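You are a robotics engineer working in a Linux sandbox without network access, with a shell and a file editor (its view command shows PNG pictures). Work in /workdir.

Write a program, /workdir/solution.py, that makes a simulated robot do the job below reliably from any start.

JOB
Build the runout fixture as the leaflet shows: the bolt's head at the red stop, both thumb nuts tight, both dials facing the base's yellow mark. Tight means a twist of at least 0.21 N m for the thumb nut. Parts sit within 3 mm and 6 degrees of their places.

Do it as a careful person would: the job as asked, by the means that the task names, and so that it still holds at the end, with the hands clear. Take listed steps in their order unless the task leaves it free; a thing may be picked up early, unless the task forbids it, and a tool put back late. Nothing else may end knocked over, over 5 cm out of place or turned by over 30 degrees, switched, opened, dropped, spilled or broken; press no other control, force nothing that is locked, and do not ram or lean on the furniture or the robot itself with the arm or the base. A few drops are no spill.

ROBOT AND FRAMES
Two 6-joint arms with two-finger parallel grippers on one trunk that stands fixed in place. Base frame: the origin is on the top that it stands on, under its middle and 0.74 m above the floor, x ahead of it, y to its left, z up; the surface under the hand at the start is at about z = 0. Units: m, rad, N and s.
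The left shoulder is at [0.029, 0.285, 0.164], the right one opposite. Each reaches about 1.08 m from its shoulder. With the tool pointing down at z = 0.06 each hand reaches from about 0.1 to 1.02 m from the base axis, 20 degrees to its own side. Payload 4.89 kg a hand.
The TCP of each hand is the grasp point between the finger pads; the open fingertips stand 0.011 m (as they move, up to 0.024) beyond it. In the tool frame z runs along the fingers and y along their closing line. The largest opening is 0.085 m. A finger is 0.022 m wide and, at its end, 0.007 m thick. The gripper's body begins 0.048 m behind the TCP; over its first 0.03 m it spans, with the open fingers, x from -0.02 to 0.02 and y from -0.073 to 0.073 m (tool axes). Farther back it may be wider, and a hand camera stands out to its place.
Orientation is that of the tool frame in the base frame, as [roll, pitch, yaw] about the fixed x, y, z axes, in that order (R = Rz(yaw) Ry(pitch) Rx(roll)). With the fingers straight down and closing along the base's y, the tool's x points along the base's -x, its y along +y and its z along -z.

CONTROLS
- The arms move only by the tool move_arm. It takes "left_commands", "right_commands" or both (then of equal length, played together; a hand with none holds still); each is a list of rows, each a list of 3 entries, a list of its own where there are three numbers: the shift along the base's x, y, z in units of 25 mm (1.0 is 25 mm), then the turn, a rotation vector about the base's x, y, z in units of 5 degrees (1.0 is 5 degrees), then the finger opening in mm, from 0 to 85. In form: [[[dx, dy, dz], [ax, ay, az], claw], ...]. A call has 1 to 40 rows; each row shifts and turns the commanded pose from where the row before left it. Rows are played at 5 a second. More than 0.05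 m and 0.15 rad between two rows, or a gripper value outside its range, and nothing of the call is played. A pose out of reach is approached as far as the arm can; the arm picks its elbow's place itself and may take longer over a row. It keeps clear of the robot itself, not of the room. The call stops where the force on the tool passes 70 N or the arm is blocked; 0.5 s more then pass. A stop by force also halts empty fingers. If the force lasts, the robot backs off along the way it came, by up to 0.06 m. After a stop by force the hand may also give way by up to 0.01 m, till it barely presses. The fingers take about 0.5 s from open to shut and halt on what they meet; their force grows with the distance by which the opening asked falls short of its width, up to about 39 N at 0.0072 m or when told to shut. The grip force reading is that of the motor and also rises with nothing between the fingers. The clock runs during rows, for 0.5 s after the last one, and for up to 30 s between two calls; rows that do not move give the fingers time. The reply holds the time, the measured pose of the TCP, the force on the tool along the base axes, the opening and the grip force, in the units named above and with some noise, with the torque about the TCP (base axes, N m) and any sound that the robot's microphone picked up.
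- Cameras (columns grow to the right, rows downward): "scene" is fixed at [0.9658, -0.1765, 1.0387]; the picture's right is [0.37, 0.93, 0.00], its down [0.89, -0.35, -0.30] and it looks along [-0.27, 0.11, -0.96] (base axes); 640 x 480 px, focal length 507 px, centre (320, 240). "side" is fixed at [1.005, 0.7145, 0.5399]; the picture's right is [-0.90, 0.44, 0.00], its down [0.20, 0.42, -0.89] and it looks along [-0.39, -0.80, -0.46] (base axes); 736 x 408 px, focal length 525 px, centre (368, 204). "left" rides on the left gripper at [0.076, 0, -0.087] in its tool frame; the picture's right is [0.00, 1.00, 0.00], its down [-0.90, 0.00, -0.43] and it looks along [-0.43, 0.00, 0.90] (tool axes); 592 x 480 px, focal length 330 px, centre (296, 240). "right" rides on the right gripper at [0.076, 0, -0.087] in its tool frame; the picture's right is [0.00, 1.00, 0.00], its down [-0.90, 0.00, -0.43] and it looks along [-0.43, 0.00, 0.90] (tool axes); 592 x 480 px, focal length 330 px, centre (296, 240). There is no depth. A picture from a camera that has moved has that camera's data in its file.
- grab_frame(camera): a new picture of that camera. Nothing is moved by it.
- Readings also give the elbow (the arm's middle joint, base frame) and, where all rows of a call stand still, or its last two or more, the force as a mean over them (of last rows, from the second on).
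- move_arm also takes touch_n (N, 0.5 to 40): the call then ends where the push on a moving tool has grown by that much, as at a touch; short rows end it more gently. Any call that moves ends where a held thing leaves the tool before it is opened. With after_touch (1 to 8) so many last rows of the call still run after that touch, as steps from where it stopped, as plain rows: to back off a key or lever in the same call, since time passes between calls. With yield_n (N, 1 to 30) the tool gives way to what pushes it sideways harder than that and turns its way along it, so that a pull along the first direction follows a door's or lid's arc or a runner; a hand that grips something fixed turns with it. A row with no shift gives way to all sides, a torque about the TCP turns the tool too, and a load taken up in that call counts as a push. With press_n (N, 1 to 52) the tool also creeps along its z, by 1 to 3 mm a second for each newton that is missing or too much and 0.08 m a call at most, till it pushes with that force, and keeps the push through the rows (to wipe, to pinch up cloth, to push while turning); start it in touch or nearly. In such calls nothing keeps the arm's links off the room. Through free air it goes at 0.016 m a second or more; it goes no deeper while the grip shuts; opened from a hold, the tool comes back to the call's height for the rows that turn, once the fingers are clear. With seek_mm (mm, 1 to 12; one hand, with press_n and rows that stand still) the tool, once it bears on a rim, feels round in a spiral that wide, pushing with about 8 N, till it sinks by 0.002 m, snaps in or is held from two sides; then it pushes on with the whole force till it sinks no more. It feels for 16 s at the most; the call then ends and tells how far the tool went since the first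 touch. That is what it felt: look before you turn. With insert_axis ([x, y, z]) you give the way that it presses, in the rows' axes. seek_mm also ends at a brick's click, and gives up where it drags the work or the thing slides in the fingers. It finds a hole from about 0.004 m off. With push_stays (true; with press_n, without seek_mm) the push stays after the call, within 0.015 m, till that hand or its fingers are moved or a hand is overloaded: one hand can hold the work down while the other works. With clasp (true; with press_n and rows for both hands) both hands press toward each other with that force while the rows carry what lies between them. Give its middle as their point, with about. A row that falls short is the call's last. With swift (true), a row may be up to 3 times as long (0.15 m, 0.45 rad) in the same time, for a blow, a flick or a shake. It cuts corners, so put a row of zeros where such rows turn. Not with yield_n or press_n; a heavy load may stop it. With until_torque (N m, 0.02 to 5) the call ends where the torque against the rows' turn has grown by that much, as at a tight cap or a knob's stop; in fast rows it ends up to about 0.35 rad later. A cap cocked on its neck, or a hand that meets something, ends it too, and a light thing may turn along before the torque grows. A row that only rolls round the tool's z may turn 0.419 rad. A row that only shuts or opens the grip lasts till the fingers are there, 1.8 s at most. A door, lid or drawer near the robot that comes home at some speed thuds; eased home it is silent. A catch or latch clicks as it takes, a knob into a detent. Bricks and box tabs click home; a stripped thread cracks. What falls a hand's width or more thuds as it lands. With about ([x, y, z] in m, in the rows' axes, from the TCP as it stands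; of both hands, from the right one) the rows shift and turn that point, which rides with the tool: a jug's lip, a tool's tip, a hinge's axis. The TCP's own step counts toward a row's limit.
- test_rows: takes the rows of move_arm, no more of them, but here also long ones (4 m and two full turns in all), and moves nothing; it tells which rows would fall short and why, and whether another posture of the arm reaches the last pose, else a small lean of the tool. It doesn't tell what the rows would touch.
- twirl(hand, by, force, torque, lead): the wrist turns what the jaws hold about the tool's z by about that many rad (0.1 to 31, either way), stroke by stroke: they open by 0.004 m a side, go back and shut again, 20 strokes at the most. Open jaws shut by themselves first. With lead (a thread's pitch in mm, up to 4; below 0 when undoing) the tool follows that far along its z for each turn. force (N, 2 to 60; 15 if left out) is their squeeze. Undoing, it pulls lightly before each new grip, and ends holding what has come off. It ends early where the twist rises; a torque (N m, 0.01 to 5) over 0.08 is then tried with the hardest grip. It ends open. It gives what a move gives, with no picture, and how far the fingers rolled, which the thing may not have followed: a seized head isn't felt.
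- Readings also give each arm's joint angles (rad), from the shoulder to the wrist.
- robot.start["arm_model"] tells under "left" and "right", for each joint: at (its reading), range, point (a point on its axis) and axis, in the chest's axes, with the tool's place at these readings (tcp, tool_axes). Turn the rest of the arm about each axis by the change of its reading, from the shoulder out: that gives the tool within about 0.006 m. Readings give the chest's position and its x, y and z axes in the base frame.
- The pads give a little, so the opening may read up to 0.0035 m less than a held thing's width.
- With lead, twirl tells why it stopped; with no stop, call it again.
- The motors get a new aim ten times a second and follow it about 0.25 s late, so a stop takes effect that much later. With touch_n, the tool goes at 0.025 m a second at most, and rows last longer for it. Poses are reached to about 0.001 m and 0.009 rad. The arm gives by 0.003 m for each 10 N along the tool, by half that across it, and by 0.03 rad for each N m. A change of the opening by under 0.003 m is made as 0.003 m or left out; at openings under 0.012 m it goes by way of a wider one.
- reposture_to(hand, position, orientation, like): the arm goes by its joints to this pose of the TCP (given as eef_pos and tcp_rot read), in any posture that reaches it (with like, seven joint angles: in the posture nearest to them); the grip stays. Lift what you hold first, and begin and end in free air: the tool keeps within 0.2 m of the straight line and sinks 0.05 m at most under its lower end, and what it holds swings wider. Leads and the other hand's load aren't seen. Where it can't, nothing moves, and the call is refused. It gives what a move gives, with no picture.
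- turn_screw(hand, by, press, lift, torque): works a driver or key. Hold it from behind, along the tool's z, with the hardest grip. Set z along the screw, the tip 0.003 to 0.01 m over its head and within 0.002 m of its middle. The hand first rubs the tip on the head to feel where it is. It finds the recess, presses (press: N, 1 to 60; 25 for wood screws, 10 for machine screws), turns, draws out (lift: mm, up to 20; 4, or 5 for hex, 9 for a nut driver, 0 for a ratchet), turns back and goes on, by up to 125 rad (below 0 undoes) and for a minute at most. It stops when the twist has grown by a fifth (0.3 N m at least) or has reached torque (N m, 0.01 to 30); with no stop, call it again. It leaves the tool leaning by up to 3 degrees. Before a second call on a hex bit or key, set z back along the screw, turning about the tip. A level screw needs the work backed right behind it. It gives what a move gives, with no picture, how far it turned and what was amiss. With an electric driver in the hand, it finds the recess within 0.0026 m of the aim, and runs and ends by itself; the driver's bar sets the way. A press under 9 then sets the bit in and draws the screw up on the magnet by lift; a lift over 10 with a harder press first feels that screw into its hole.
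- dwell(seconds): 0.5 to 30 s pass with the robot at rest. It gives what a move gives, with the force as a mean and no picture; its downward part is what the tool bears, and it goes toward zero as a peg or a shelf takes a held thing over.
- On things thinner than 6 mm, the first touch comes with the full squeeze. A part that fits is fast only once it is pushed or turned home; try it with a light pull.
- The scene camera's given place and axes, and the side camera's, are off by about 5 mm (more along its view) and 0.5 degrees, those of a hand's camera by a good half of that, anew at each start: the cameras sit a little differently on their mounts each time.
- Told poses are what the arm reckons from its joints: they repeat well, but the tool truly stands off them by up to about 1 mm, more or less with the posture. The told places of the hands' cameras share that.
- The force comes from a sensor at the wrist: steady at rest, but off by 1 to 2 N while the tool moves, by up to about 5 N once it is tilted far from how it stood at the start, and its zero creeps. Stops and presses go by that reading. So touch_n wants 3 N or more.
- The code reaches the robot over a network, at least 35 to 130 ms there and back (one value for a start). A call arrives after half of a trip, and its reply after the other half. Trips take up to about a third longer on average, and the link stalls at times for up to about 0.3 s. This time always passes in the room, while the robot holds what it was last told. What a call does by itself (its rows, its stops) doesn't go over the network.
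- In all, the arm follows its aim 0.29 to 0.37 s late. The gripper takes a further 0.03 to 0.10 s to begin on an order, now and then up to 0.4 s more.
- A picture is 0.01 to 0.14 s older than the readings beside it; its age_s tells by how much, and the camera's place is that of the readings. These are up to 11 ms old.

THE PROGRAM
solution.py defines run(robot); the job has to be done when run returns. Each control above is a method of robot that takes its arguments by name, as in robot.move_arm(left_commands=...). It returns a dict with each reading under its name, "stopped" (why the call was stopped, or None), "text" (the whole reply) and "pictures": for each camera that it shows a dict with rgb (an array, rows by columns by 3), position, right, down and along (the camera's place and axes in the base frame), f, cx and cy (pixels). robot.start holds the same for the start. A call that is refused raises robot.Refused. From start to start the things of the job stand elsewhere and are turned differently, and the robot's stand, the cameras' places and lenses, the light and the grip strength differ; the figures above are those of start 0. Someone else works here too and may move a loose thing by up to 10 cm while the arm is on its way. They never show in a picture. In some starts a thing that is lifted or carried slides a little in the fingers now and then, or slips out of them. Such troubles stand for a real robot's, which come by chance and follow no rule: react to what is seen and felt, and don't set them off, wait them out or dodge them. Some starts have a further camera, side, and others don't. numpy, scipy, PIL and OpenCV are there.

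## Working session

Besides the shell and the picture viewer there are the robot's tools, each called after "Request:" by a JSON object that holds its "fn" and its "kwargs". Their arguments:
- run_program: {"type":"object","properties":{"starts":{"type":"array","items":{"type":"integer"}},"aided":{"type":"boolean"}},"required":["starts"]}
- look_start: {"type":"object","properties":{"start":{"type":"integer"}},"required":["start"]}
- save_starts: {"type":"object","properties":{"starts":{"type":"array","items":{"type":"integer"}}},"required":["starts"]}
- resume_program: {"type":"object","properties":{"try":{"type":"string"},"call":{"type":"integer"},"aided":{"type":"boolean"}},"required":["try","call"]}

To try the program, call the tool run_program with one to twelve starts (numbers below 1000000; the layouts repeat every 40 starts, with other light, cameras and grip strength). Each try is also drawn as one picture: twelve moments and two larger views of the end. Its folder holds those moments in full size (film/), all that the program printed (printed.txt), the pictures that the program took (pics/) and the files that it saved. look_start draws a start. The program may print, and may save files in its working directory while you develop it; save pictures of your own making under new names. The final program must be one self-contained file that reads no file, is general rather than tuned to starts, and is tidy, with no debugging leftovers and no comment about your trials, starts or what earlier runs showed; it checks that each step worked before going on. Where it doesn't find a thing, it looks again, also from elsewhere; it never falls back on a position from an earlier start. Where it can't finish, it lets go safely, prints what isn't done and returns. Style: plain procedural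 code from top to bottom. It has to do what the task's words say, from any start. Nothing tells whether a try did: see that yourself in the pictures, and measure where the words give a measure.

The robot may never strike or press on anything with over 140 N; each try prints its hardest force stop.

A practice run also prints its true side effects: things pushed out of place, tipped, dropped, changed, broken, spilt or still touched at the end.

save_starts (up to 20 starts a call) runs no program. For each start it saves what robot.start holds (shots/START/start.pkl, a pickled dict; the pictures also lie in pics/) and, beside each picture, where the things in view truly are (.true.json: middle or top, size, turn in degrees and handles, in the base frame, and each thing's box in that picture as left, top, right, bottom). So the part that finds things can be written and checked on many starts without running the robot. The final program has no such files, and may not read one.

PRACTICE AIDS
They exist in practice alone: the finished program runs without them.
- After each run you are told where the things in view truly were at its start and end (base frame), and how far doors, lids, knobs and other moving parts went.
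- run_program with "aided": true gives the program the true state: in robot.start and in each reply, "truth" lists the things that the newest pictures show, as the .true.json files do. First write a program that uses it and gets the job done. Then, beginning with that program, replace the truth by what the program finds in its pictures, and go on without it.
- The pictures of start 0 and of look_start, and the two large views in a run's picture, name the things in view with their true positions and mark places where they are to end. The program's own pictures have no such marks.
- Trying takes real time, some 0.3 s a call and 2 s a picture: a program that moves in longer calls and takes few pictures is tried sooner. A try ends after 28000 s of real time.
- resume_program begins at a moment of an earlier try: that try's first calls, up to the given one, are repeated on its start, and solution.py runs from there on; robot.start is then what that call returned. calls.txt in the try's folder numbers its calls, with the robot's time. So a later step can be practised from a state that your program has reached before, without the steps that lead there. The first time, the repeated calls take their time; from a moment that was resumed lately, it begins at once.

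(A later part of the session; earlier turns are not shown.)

Request:
{"fn": "run_program", "kwargs": {"starts": [138,139,140,141,142,143,144,145]}}

```text
start 138: the program ran to its end; ended at 1465 s after 665 calls; force stops 0; side effects: none; picture: runs/040_start138/film.png
truly, at the start (base frame, m): dowel pin middle [0.446, -0.328, 0.006], turned 4.0 degrees; dowel pin middle [0.707, -0.337, 0.017], turned 142.0 degrees; dowel pin middle [0.53, -0.145, 0.027], turned 90.0 degrees; dowel pin middle [0.44, -0.168, 0.027], turned -24.0 degrees; riser block middle [0.692, -0.2, 0.016], turned 28.0 degrees; vee block middle [0.535, -0.315, 0.023], turned -124.0 degrees; riser block middle [0.54, -0.194, 0.016], turned -53.0 degrees; vee block middle [0.371, -0.246, 0.014], turned 19.0 degrees; end stop middle [0.44, -0.212, 0.042], turned 90.0 degrees; long test bolt middle [0.65, 0.05, 0.026], turned 180.0 degrees; gauge bridge middle [0.58, 0.05, 0.024], turned 90.0 degrees; square column middle [0.645, 0.247, 0.065], turned 90.0 degrees; thick washer middle [0.645, 0.315, 0.02], turned 90.0 degrees; square column middle [0.575, 0.247, 0.065], turned 90.0 degrees; thick washer middle [0.575, 0.315, 0.02], turned 90.0 degrees; dial gauge middle [0.645, 0.485, 0.01], turned 174.0 degrees
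truly, at the end (base frame, m): dowel pin middle [0.495, 0.112, 0.035], turned 6.0 degrees; dowel pin middle [0.455, 0.112, 0.035], turned 139.0 degrees; dowel pin middle [0.455, -0.012, 0.035], turned 83.0 degrees; dowel pin middle [0.495, -0.012, 0.035], turned -29.0 degrees; riser block middle [0.476, 0.112, 0.036], turned 89.0 degrees; vee block middle [0.475, 0.113, 0.056], turned -90.0 degrees; riser block middle [0.475, -0.011, 0.036], turned -90.0 degrees; vee block middle [0.475, -0.012, 0.056], turned 90.0 degrees; end stop middle [0.475, -0.051, 0.05], turned 157.0 degrees; long test bolt middle [0.475, 0.042, 0.067], turned -180.0 degrees; gauge bridge middle [0.475, 0.05, 0.106], turned 90.0 degrees; square column middle [0.475, 0.18, 0.073], turned 88.0 degrees; thick washer middle [0.475, 0.18, 0.114], turned 80.0 degrees; square column middle [0.475, -0.08, 0.073], turned -2.0 degrees; thick washer middle [0.475, -0.08, 0.114], turned 90.0 degrees; dial gauge middle [0.475, 0.083, 0.127], turned 90.0 degrees
Trying again: the dial has been moved.
The fixture is built.

start 139: the program ran to its end; ended at 1608 s after 717 calls; force stops 0; side effects: none; picture: runs/040_start139/film.png
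truly, at the start (base frame, m): dowel pin middle [0.667, -0.418, 0.017], turned -172.0 degrees; dowel pin middle [0.432, -0.386, 0.027], turned 143.0 degrees; dowel pin middle [0.522, -0.228, 0.027], turned -46.0 degrees; dowel pin middle [0.47, -0.245, 0.027], turned 90.0 degrees; riser block middle [0.709, -0.293, 0.011], turned 9.0 degrees; vee block middle [0.37, -0.299, 0.019], turned -92.0 degrees; riser block middle [0.534, -0.326, 0.016], turned 65.0 degrees; vee block middle [0.572, -0.45, 0.014], turned -23.0 degrees; end stop middle [0.44, -0.312, 0.042], turned 90.0 degrees; long test bolt middle [0.651, -0.05, 0.026], turned -180.0 degrees; gauge bridge middle [0.589, -0.077, 0.024], turned 94.0 degrees; square column middle [0.645, 0.147, 0.065], turned 90.0 degrees; thick washer middle [0.645, 0.215, 0.02], turned 90.0 degrees; square column middle [0.575, 0.147, 0.065], turned 90.0 degrees; thick washer middle [0.575, 0.215, 0.02], turned 90.0 degrees; dial gauge middle [0.659, 0.08, 0.02], turned -130.0 degrees
truly, at the end (base frame, m): dowel pin middle [0.495, 0.012, 0.035], turned -166.0 degrees; dowel pin middle [0.455, 0.012, 0.035], turned 139.0 degrees; dowel pin middle [0.495, -0.112, 0.035], turned -53.0 degrees; dowel pin middle [0.455, -0.112, 0.035], turned 88.0 degrees; riser block middle [0.476, 0.012, 0.036], turned 90.0 degrees; vee block middle [0.475, -0.112, 0.056], turned -90.0 degrees; riser block middle [0.475, -0.112, 0.036], turned 90.0 degrees; vee block middle [0.475, 0.012, 0.056], turned -90.0 degrees; end stop middle [0.475, -0.15, 0.05], turned 159.0 degrees; long test bolt middle [0.475, -0.058, 0.067], turned -180.0 degrees; gauge bridge middle [0.475, -0.05, 0.106], turned 90.0 degrees; square column middle [0.475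, 0.08, 0.073], turned 88.0 degrees; thick washer middle [0.475, 0.08, 0.114], turned 81.0 degrees; square column middle [0.475, -0.18, 0.073], turned -2.0 degrees; thick washer middle [0.475, -0.18, 0.114], turned 88.0 degrees; dial gauge middle [0.475, -0.083, 0.127], turned 90.0 degrees
Trying again: the dial was missed: the fingers shut to 50 mm.
Trying again: the dial was missed: the fingers shut to 50 mm.
Trying again: the dial was missed: the fingers shut to 50 mm.
Trying again: the dial was missed: the fingers shut to 50 mm.
Trying again: the vee has been moved.
The fixture is built.

start 140: the program ran to its end; ended at 1515 s after 694 calls; force stops 0; side effects: none; picture: runs/040_start140/film.png
truly, at the start (base frame, m): dowel pin middle [0.481, -0.202, 0.027], turned 19.0 degrees; dowel pin middle [0.657, -0.095, 0.006], turned 90.0 degrees; dowel pin middle [0.525, -0.068, 0.027], turned -20.0 degrees; dowel pin middle [0.424, -0.166, 0.027], turned 19.0 degrees; riser block middle [0.571, -0.302, 0.006], turned -57.0 degrees; vee block middle [0.584, -0.194, 0.024], turned 136.0 degrees; riser block middle [0.485, -0.162, 0.016], turned 90.0 degrees; vee block middle [0.443, -0.285, 0.014], turned 71.0 degrees; end stop middle [0.39, -0.162, 0.042], turned 90.0 degrees; long test bolt middle [0.6, 0.1, 0.026], turned 180.0 degrees; gauge bridge middle [0.53, 0.1, 0.024], turned 90.0 degrees; square column middle [0.595, 0.297, 0.065], turned 90.0 degrees; thick washer middle [0.595, 0.365, 0.02], turned 90.0 degrees; square column middle [0.525, 0.297, 0.065], turned 90.0 degrees; thick washer middle [0.525, 0.365, 0.02], turned 90.0 degrees; dial gauge middle [0.659, 0.22, 0.014], turned -125.0 degrees
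truly, at the end (base frame, m): dowel pin middle [0.405, 0.162, 0.035], turned 16.0 degrees; dowel pin middle [0.445, 0.163, 0.035], turned -53.0 degrees; dowel pin middle [0.405, 0.038, 0.035], turned -26.0 degrees; dowel pin middle [0.445, 0.038, 0.035], turned 15.0 degrees; riser block middle [0.425, 0.162, 0.036], turned -90.0 degrees; vee block middle [0.425, 0.039, 0.056], turned 90.0 degrees; riser block middle [0.425, 0.038, 0.036], turned 90.0 degrees; vee block middle [0.425, 0.163, 0.056], turned 90.0 degrees; end stop middle [0.425, 0.0, 0.05], turned 78.0 degrees; long test bolt middle [0.425, 0.092, 0.067], turned 180.0 degrees; gauge bridge middle [0.425, 0.1, 0.106], turned 90.0 degrees; square column middle [0.425, 0.23, 0.073], turned 88.0 degrees; thick washer middle [0.425, 0.23, 0.114], turned 97.0 degrees; square column middle [0.425, -0.03, 0.073], turned 178.0 degrees; thick washer middle [0.425, -0.03, 0.114], turned 95.0 degrees; dial gauge middle [0.425, 0.067, 0.127], turned 90.0 degrees
Trying again: the dowel slipped out of the fingers.
Trying again: the stop is not where it was.
The fixture is built.

start 141: the program ran to its end; ended at 1535 s after 701 calls; force stops 0; side effects: none; picture: runs/040_start141/film.png
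truly, at the start (base frame, m): dowel pin middle [0.678, -0.44, 0.017], turned 22.0 degrees; dowel pin middle [0.607, -0.438, 0.027], turned -66.0 degrees; dowel pin middle [0.459, -0.282, 0.027], turned 147.0 degrees; dowel pin middle [0.427, -0.344, 0.027], turned -108.0 degrees; riser block middle [0.572, -0.378, 0.016], turned -74.0 degrees; vee block middle [0.529, -0.492, 0.014], turned -123.0 degrees; riser block middle [0.485, -0.362, 0.016], turned 90.0 degrees; vee block middle [0.66, -0.343, 0.014], turned -8.0 degrees; end stop middle [0.39, -0.362, 0.042], turned 90.0 degrees; long test bolt middle [0.6, -0.1, 0.026], turned 180.0 degrees; gauge bridge middle [0.53, -0.1, 0.024], turned 90.0 degrees; square column middle [0.595, 0.097, 0.065], turned 90.0 degrees; thick washer middle [0.595, 0.165, 0.02], turned 90.0 degrees; square column middle [0.525, 0.097, 0.065], turned 90.0 degrees; thick washer middle [0.525, 0.165, 0.02], turned 90.0 degrees; dial gauge middle [0.356, 0.18, 0.02], turned -128.0 degrees
truly, at the end (base frame, m): dowel pin middle [0.445, -0.038, 0.035], turned 19.0 degrees; dowel pin middle [0.405, -0.038, 0.035], turned -70.0 degrees; dowel pin middle [0.405, -0.162, 0.035], turned 145.0 degrees; dowel pin middle [0.445, -0.162, 0.035], turned -114.0 degrees; riser block middle [0.425, -0.162, 0.036], turned -90.0 degrees; vee block middle [0.425, -0.038, 0.056], turned -90.0 degrees; riser block middle [0.425, -0.037, 0.036], turned 90.0 degrees; vee block middle [0.425, -0.162, 0.056], turned -90.0 degrees; end stop middle [0.425, -0.2, 0.05], turned 97.0 degrees; long test bolt middle [0.425, -0.107, 0.067], turned -180.0 degrees; gauge bridge middle [0.425, -0.1, 0.106], turned 90.0 degrees; square column middle [0.425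, 0.03, 0.073], turned 88.0 degrees; thick washer middle [0.425, 0.03, 0.114], turned 97.0 degrees; square column middle [0.425, -0.23, 0.073], turned -2.0 degrees; thick washer middle [0.425, -0.23, 0.114], turned 76.0 degrees; dial gauge middle [0.425, -0.133, 0.127], turned 90.0 degrees
Trying again: the riser slipped out of the fingers.
Trying again: the bolt slipped out of the fingers.
The fixture is built.

start 142: the program ran to its end; ended at 2920 s after 1882 calls; force stops 0; side effects: none; picture: runs/040_start142/film.png
truly, at the start (base frame, m): dowel pin middle [0.453, -0.412, 0.027], turned 90.0 degrees; dowel pin middle [0.422, -0.468, 0.017], turned -30.0 degrees; dowel pin middle [0.503, -0.314, 0.027], turned -106.0 degrees; dowel pin middle [0.413, -0.315, 0.027], turned 180.0 degrees; riser block middle [0.602, -0.25, 0.016], turned -82.0 degrees; vee block middle [0.472, -0.528, 0.014], turned 46.0 degrees; riser block middle [0.485, -0.362, 0.016], turned 90.0 degrees; vee block middle [0.667, -0.388, 0.019], turned -152.0 degrees; end stop middle [0.39, -0.362, 0.042], turned 90.0 degrees; long test bolt middle [0.601, -0.1, 0.026], turned -180.0 degrees; gauge bridge middle [0.53, -0.1, 0.024], turned 90.0 degrees; square column middle [0.595, 0.097, 0.065], turned 90.0 degrees; thick washer middle [0.595, 0.165, 0.02], turned 90.0 degrees; square column middle [0.525, 0.097, 0.065], turned 90.0 degrees; thick washer middle [0.525, 0.165, 0.02], turned 90.0 degrees; dial gauge middle [0.462, 0.223, 0.02], turned -8.0 degrees
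truly, at the end (base frame, m): dowel pin middle [0.405, -0.038, 0.035], turned 98.0 degrees; dowel pin middle [0.445, -0.038, 0.035], turned -35.0 degrees; dowel pin middle [0.445, -0.162, 0.035], turned -106.0 degrees; dowel pin middle [0.405, -0.162, 0.035], turned -176.0 degrees; riser block middle [0.425, -0.162, 0.036], turned -90.0 degrees; vee block middle [0.425, -0.162, 0.056], turned 90.0 degrees; riser block middle [0.425, -0.037, 0.036], turned 90.0 degrees; vee block middle [0.425, -0.038, 0.056], turned -90.0 degrees; end stop middle [0.425, -0.2, 0.05], turned 92.0 degrees; long test bolt middle [0.425, -0.108, 0.067], turned -180.0 degrees; gauge bridge middle [0.425, -0.1, 0.106], turned 90.0 degrees; square column middle [0.425, 0.03, 0.073], turned 90.0 degrees; thick washer middle [0.426, 0.03, 0.114], turned 97.0 degrees; square column middle [0.425, -0.23, 0.073], turned 178.0 degrees; thick washer middle [0.425, -0.23, 0.114], turned 90.0 degrees; dial gauge middle [0.41, 0.125, 0.065], turned -15.0 degrees
Trying again: the nut slipped out of the fingers.
Trying again: the nut slipped out of the fingers.
Trying again: the nut slipped out of the fingers.
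Trying again: the nut slipped out of the fingers.
Trying again: the nut slipped out of the fingers.
Stopped: too much went wrong.
Not fitted: nut, dial, dial.

start 143: the program ran to its end; ended at 1336 s after 590 calls; force stops 0; side effects: none; picture: runs/040_start143/film.png
truly, at the start (base frame, m): dowel pin middle [0.681, -0.089, 0.017], turned -177.0 degrees; dowel pin middle [0.674, 0.02, 0.017], turned 128.0 degrees; dowel pin middle [0.489, -0.076, 0.027], turned -30.0 degrees; dowel pin middle [0.419, -0.144, 0.027], turned 107.0 degrees; riser block middle [0.368, -0.233, 0.016], turned -173.0 degrees; vee block middle [0.576, -0.303, 0.014], turned 151.0 degrees; riser block middle [0.485, -0.162, 0.016], turned 90.0 degrees; vee block middle [0.503, -0.294, 0.014], turned -175.0 degrees; end stop middle [0.39, -0.162, 0.042], turned 90.0 degrees; long test bolt middle [0.6, 0.1, 0.026], turned 180.0 degrees; gauge bridge middle [0.53, 0.1, 0.024], turned 90.0 degrees; square column middle [0.595, 0.297, 0.065], turned 90.0 degrees; thick washer middle [0.595, 0.365, 0.02], turned 90.0 degrees; square column middle [0.525, 0.297, 0.065], turned 90.0 degrees; thick washer middle [0.525, 0.365, 0.02], turned 90.0 degrees; dial gauge middle [0.465, 0.516, 0.01], turned 175.0 degrees
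truly, at the end (base frame, m): dowel pin middle [0.445, 0.162, 0.035], turned -173.0 degrees; dowel pin middle [0.405, 0.162, 0.035], turned 127.0 degrees; dowel pin middle [0.405, 0.038, 0.035], turned -34.0 degrees; dowel pin middle [0.445, 0.038, 0.035], turned 105.0 degrees; riser block middle [0.425, 0.162, 0.036], turned -91.0 degrees; vee block middle [0.425, 0.162, 0.056], turned 90.0 degrees; riser block middle [0.425, 0.038, 0.036], turned 90.0 degrees; vee block middle [0.425, 0.038, 0.056], turned -90.0 degrees; end stop middle [0.425, -0.001, 0.05], turned 160.0 degrees; long test bolt middle [0.425, 0.092, 0.067], turned -180.0 degrees; gauge bridge middle [0.424, 0.1, 0.106], turned 90.0 degrees; square column middle [0.425, 0.23, 0.073], turned 88.0 degrees; thick washer middle [0.425, 0.229, 0.114], turned 119.0 degrees; square column middle [0.425, -0.03, 0.073], turned -2.0 degrees; thick washer middle [0.425, -0.03, 0.114], turned 92.0 degrees; dial gauge middle [0.425, 0.067, 0.127], turned 90.0 degrees
The fixture is built.

start 144: the program ran to its end; ended at 1392 s after 629 calls; force stops 0; side effects: none; picture: runs/040_start144/film.png
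truly, at the start (base frame, m): dowel pin middle [0.327, -0.134, 0.017], turned -71.0 degrees; dowel pin middle [0.626, -0.213, 0.027], turned -102.0 degrees; dowel pin middle [0.48, -0.095, 0.027], turned 90.0 degrees; dowel pin middle [0.396, -0.115, 0.027], turned 123.0 degrees; riser block middle [0.436, -0.293, 0.006], turned -90.0 degrees; vee block middle [0.327, -0.225, 0.02], turned 133.0 degrees; riser block middle [0.445, -0.158, 0.016], turned 89.0 degrees; vee block middle [0.579, -0.3, 0.014], turned 62.0 degrees; end stop middle [0.39, -0.162, 0.042], turned 90.0 degrees; long test bolt middle [0.6, 0.1, 0.026], turned 180.0 degrees; gauge bridge middle [0.52, 0.082, 0.024], turned -90.0 degrees; square column middle [0.595, 0.297, 0.065], turned 90.0 degrees; thick washer middle [0.595, 0.365, 0.02], turned 90.0 degrees; square column middle [0.525, 0.297, 0.065], turned 90.0 degrees; thick washer middle [0.525, 0.365, 0.02], turned 90.0 degrees; dial gauge middle [0.361, 0.297, 0.02], turned 168.0 degrees
truly, at the end (base frame, m): dowel pin middle [0.405, 0.162, 0.035], turned -78.0 degrees; dowel pin middle [0.445, 0.162, 0.035], turned -98.0 degrees; dowel pin middle [0.405, 0.038, 0.035], turned 97.0 degrees; dowel pin middle [0.445, 0.038, 0.035], turned 121.0 degrees; riser block middle [0.425, 0.163, 0.036], turned -90.0 degrees; vee block middle [0.425, 0.038, 0.056], turned -90.0 degrees; riser block middle [0.425, 0.038, 0.036], turned 90.0 degrees; vee block middle [0.425, 0.162, 0.056], turned 90.0 degrees; end stop middle [0.425, 0.0, 0.05], turned 94.0 degrees; long test bolt middle [0.425, 0.093, 0.067], turned -180.0 degrees; gauge bridge middle [0.425, 0.1, 0.106], turned -90.0 degrees; square column middle [0.425, 0.23, 0.073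], turned 88.0 degrees; thick washer middle [0.425, 0.23, 0.114], turned 97.0 degrees; square column middle [0.425, -0.03, 0.073], turned -2.0 degrees; thick washer middle [0.425, -0.03, 0.114], turned 90.0 degrees; dial gauge middle [0.425, 0.133, 0.127], turned 90.0 degrees
The fixture is built.

start 145: the program ran to its end; ended at 1612 s after 724 calls; force stops 0; side effects: none; picture: runs/040_start145/film.png
truly, at the start (base frame, m): dowel pin middle [0.699, -0.02, 0.017], turned -23.0 degrees; dowel pin middle [0.421, -0.237, 0.027], turned -52.0 degrees; dowel pin middle [0.556, -0.224, 0.027], turned -64.0 degrees; dowel pin middle [0.499, -0.275, 0.027], turned -127.0 degrees; riser block middle [0.402, -0.306, 0.016], turned 2.0 degrees; vee block middle [0.587, -0.399, 0.024], turned 173.0 degrees; riser block middle [0.535, -0.312, 0.016], turned 90.0 degrees; vee block middle [0.509, -0.469, 0.014], turned -2.0 degrees; end stop middle [0.44, -0.312, 0.042], turned 90.0 degrees; long test bolt middle [0.651, -0.05, 0.026], turned -180.0 degrees; gauge bridge middle [0.58, -0.05, 0.024], turned 90.0 degrees; square column middle [0.645, 0.147, 0.065], turned 90.0 degrees; thick washer middle [0.645, 0.215, 0.02], turned 90.0 degrees; square column middle [0.575, 0.147, 0.065], turned 90.0 degrees; thick washer middle [0.575, 0.215, 0.02], turned 90.0 degrees; dial gauge middle [0.408, 0.309, 0.02], turned -112.0 degrees
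truly, at the end (base frame, m): dowel pin middle [0.455, 0.012, 0.035], turned -18.0 degrees; dowel pin middle [0.455, -0.112, 0.035], turned -53.0 degrees; dowel pin middle [0.495, -0.112, 0.035], turned -61.0 degrees; dowel pin middle [0.495, 0.012, 0.035], turned -130.0 degrees; riser block middle [0.476, -0.112, 0.036], turned 90.0 degrees; vee block middle [0.476, -0.113, 0.056], turned 90.0 degrees; riser block middle [0.475, 0.012, 0.036], turned 90.0 degrees; vee block middle [0.475, 0.012, 0.056], turned 90.0 degrees; end stop middle [0.475, -0.15, 0.05], turned 163.0 degrees; long test bolt middle [0.476, -0.057, 0.067], turned -180.0 degrees; gauge bridge middle [0.475, -0.05, 0.106], turned 90.0 degrees; square column middle [0.475, 0.081, 0.073], turned 89.0 degrees; thick washer middle [0.475, 0.081, 0.114], turned 85.0 degrees; square column middle [0.475, -0.18, 0.073], turned -2.0 degrees; thick washer middle [0.475, -0.18, 0.114], turned 73.0 degrees; dial gauge middle [0.476, -0.083, 0.127], turned 90.0 degrees
Trying again: the dial is not where it was.
The fixture is built.
```

```bash
cd /workdir; ls; ls runs | tail -20
```

```text
build.py
data
dev.py
dev1.py
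dev1b.py
ed.py
fin.py
final_v1.py
final_v2.py
final_v3.py
lint.py
mkset.py
pics
probe.py
runs
shots
show.sh
solution.py
src
src_bak10
src_bak11
src_bak7
src_bak8
src_bak9
start0
t1.py
t10.py
t11.py
t12.py
t13.py
t14.py
t15.py
t16.py
t17.py
t18.py
t19.py
t2.py
t20.py
t21.py
t22.py
t23.py
t24.py
t25.py
t26.py
t27.py
t28.py
t29.py
t3.py
t30.py
t31.py
t32.py
t33.py
t34.py
t35.py
t36.py
t37.py
t38.py
t39.py
t4.py
t40.py
t41.py
t42.py
t43.py
t44.py
t45.py
t46.py
t47.py
t48.py
t49.py
t49b.py
t5.py
t50.py
t51.py
t52.py
t53.py
t54.py
t55.py
t56.py
t57.py
t58.py
t59.py
t6.py
t60.py
t61.py
t62.py
t63.py
t64.py
t65.py
t66.py
t67.py
t68.py
t69.py
t7.py
t70.py
t71.py
t72.py
t73.py
t74.py
t75.py
t76.py
t77.py
t78.py
t79.py
t8.py
t80.py
t81.py
t82.py
t9.py
tmp
tools.py
tv.py
x1.py
035_start34
036_start128
036_start129
037_start130
037_start131
037_start132
037_start133
037_start134
037_start135
037_start136
037_start137
039_start134
040_start138
040_start139
040_start140
040_start141
040_start142
040_start143
040_start144
040_start145
```

```bash
cd /workdir; cat runs/040_start142/printed.txt; tail -n 150 runs/040_start142/calls.txt | cut -c1-200
```

```text
Trying again: the nut slipped out of the fingers.
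Trying again: the nut slipped out of the fingers.
Trying again: the nut slipped out of the fingers.
Trying again: the nut slipped out of the fingers.
Trying again: the nut slipped out of the fingers.
Stopped: too much went wrong.
Not fitted: nut, dial, dial.
1733 2699.3 s move_arm
1734 2699.3 s grab_frame
1735 2703.1 s move_arm
1736 2703.2 s grab_frame
1737 2704.9 s move_arm
1738 2706.3 s move_arm
1739 2706.4 s grab_frame
1740 2708.0 s move_arm
1741 2710.2 s move_arm
1742 2710.3 s grab_frame
1743 2712.8 s move_arm
1744 2714.1 s move_arm
1745 2715.6 s move_arm
1746 2715.6 s grab_frame
1747 2720.5 s move_arm
1748 2720.5 s grab_frame
1749 2722.5 s move_arm
1750 2722.6 s grab_frame
1751 2724.4 s move_arm
1752 2724.4 s grab_frame
1753 2727.9 s move_arm
1754 2728.0 s grab_frame
1755 2729.8 s move_arm
1756 2731.1 s move_arm
1757 2731.1 s grab_frame
1758 2732.8 s move_arm
1759 2735.0 s move_arm
1760 2735.0 s grab_frame
1761 2737.5 s move_arm
1762 2738.8 s move_arm
1763 2740.2 s move_arm
1764 2740.2 s grab_frame
1765 2744.5 s move_arm
1766 2744.6 s grab_frame
1767 2746.5 s move_arm
1768 2746.5 s grab_frame
1769 2748.3 s move_arm
1770 2748.3 s grab_frame
1771 2751.4 s move_arm
1772 2751.4 s grab_frame
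1773 2753.2 s move_arm
1774 2755.2 s move_arm
1775 2755.2 s grab_frame
1776 2756.9 s move_arm
1777 2759.1 s move_arm
1778 2759.2 s grab_frame
1779 2761.7 s move_arm
1780 2763.0 s move_arm
1781 2764.4 s move_arm
1782 2764.4 s grab_frame
1783 2770.4 s move_arm
1784 2770.4 s grab_frame
1785 2772.4 s move_arm
1786 2772.5 s grab_frame
1787 2774.3 s move_arm
1788 2774.3 s grab_frame
1789 2778.1 s move_arm
1790 2778.1 s grab_frame
1791 2779.9 s move_arm
1792 2781.2 s move_arm
1793 2781.2 s grab_frame
1794 2782.9 s move_arm
1795 2785.1 s move_arm
1796 2785.2 s grab_frame
1797 2787.7 s move_arm
1798 2789.0 s move_arm
1799 2790.4 s move_arm
1800 2790.5 s grab_frame
1801 2794.8 s move_arm
1802 2794.8 s grab_frame
1803 2796.8 s move_arm
1804 2796.8 s grab_frame
1805 2798.6 s move_arm
1806 2798.6 s grab_frame
1807 2802.0 s move_arm
1808 2802.1 s grab_frame
1809 2803.8 s move_arm
1810 2805.1 s move_arm
1811 2805.2 s grab_frame
1812 2806.9 s move_arm
1813 2809.1 s move_arm
1814 2809.1 s grab_frame
1815 2811.6 s move_arm
1816 2812.9 s move_arm
1817 2814.3 s move_arm
1818 2814.4 s grab_frame
1819 2819.3 s move_arm
1820 2819.4 s grab_frame
1821 2821.4 s move_arm
1822 2821.4 s grab_frame
1823 2823.2 s move_arm
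1824 2823.2 s grab_frame
1825 2826.6 s move_arm
1826 2826.7 s grab_frame
1827 2828.4 s move_arm
1828 2829.8 s move_arm
1829 2829.8 s grab_frame
1830 2831.5 s move_arm
1831 2833.7 s move_arm
1832 2833.7 s grab_frame
1833 2836.2 s move_arm
1834 2837.5 s move_arm
1835 2838.9 s move_arm
1836 2839.0 s grab_frame
1837 2842.8 s move_arm
1838 2842.9 s grab_frame
1839 2844.8 s move_arm
1840 2844.9 s grab_frame
1841 2846.6 s move_arm
1842 2846.7 s grab_frame
1843 2850.9 s move_arm
1844 2851.0 s grab_frame
1845 2852.7 s move_arm
1846 2854.1 s move_arm
1847 2854.1 s grab_frame
1848 2855.8 s move_arm
1849 2858.0 s move_arm
1850 2858.2 s grab_frame
1851 2860.7 s move_arm
1852 2862.0 s move_arm
1853 2863.5 s move_arm
1854 2863.5 s grab_frame
1855 2868.4 s move_arm
1856 2868.4 s grab_frame
1857 2870.4 s move_arm
1858 2870.4 s grab_frame
1859 2872.2 s move_arm
1860 2872.3 s grab_frame
1861 2875.7 s move_arm
1862 2875.7 s grab_frame
1863 2877.5 s move_arm
1864 2879.0 s move_arm
1865 2879.0 s grab_frame
1866 2880.7 s move_arm
1867 2882.9 s move_arm
1868 2883.0 s grab_frame
1869 2885.5 s move_arm
1870 2886.8 s move_arm
1871 2888.2 s move_arm
1872 2888.3 s grab_frame
1873 2890.6 s move_arm
1874 2894.0 s move_arm
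1875 2899.2 s move_arm
1876 2902.4 s move_arm
1877 2908.1 s move_arm
1878 2910.6 s move_arm
1879 2914.6 s move_arm
1880 2914.6 s grab_frame
1881 2919.4 s move_arm
1882 2920.4 s move_arm
```

```bash
cd /workdir; cat t78.py t79.py; python t78.py runs/040_start138 runs/040_start139 runs/040_start140 runs/040_start141; cp tmp/a.png tmp/end1.png; python t78.py runs/040_start142 runs/040_start143 runs/040_start144 runs/040_start145; cp tmp/a.png tmp/end2.png; ls runs/040_start142 runs/040_start142/film
```

```text
"""t78.py runs...: the last three hand pictures (final look at the dials) and the last film frame of each try"""
import sys,glob,os,numpy as np,cv2
from PIL import Image
rows=[]
for run in sys.argv[1:]:
    fs=sorted([f for f in glob.glob(f'{run}/pics/*.png')],key=lambda f:int(os.path.basename(f).split('_')[0]))
    ims=[np.array(Image.open(f))[...,:3] for f in (fs[-10],fs[-7],fs[-3],fs[-1])]+[np.array(Image.open(sorted(glob.glob(f'{run}/film/*.png'))[-1]))[...,:3]]
    ims=[cv2.resize(i,(370,300),interpolation=cv2.INTER_AREA) for i in ims]; r=np.hstack(ims); cv2.putText(r,run.split('start')[1],(5,25),0,.9,(255,255,0),2); rows.append(r)
Image.fromarray(np.vstack(rows)).save('tmp/a.png')
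"""t79.py run x y z size lo hi [every]: crops of the pictures of a final-build run round a point of the robot's frame (m)"""
import sys,glob,os,json,numpy as np,cv2
from PIL import Image
run=sys.argv[1]; P=np.array(list(map(float,sys.argv[2:5]))); r=float(sys.argv[5]); lo,hi=int(sys.argv[6]),int(sys.argv[7]); ev=int((sys.argv+[1])[8])
calls=[int(l.split()[0]) for l in open(f'runs/{run}/calls.txt') if 'grab_frame' in l]
fs=sorted([f for f in glob.glob(f'runs/{run}/pics/*.png') if not os.path.basename(f).startswith('000_')],key=lambda f:int(os.path.basename(f).split('_')[0]))
ims=[]
for c,f in zip(calls,fs):
    if lo<=c<=hi:
        j=json.load(open(f[:-4]+'.json')); d=P-j['position']; z=d@j['along']; p=np.array([d@j['right'],d@j['down']])*j['f']/z+[j['cx'],j['cy']]
        if z>0 and 15<p[0]<577 and 15<p[1]<420 and z<0.33:
            k=100/(r*j['f']/z); im=cv2.warpAffine(np.array(Image.open(f))[...,:3],np.array([[k,0,100-p[0]*k],[0,k,100-p[1]*k]]),(200,200),flags=cv2.INTER_CUBIC)
            cv2.putText(im,str(c),(3,16),0,.55,(255,255,0),2); ims.append(im)
ims=ims[::ev][:48]
while len(ims)%8: ims.append(ims[0]*0)
Image.fromarray(np.vstack([np.hstack(ims[i:i+8]) for i in range(0,len(ims),8)])).save('tmp/a.png')
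runs/040_start142:
calls.txt
film
film.png
pics
printed.txt
solution.py

runs/040_start142/film:
00_0s.png
01_55s.png
02_136s.png
03_266s.png
04_418s.png
05_645s.png
06_1002s.png
07_1241s.png
08_1528s.png
09_1988s.png
10_2449s.png
11_2920s.png
```

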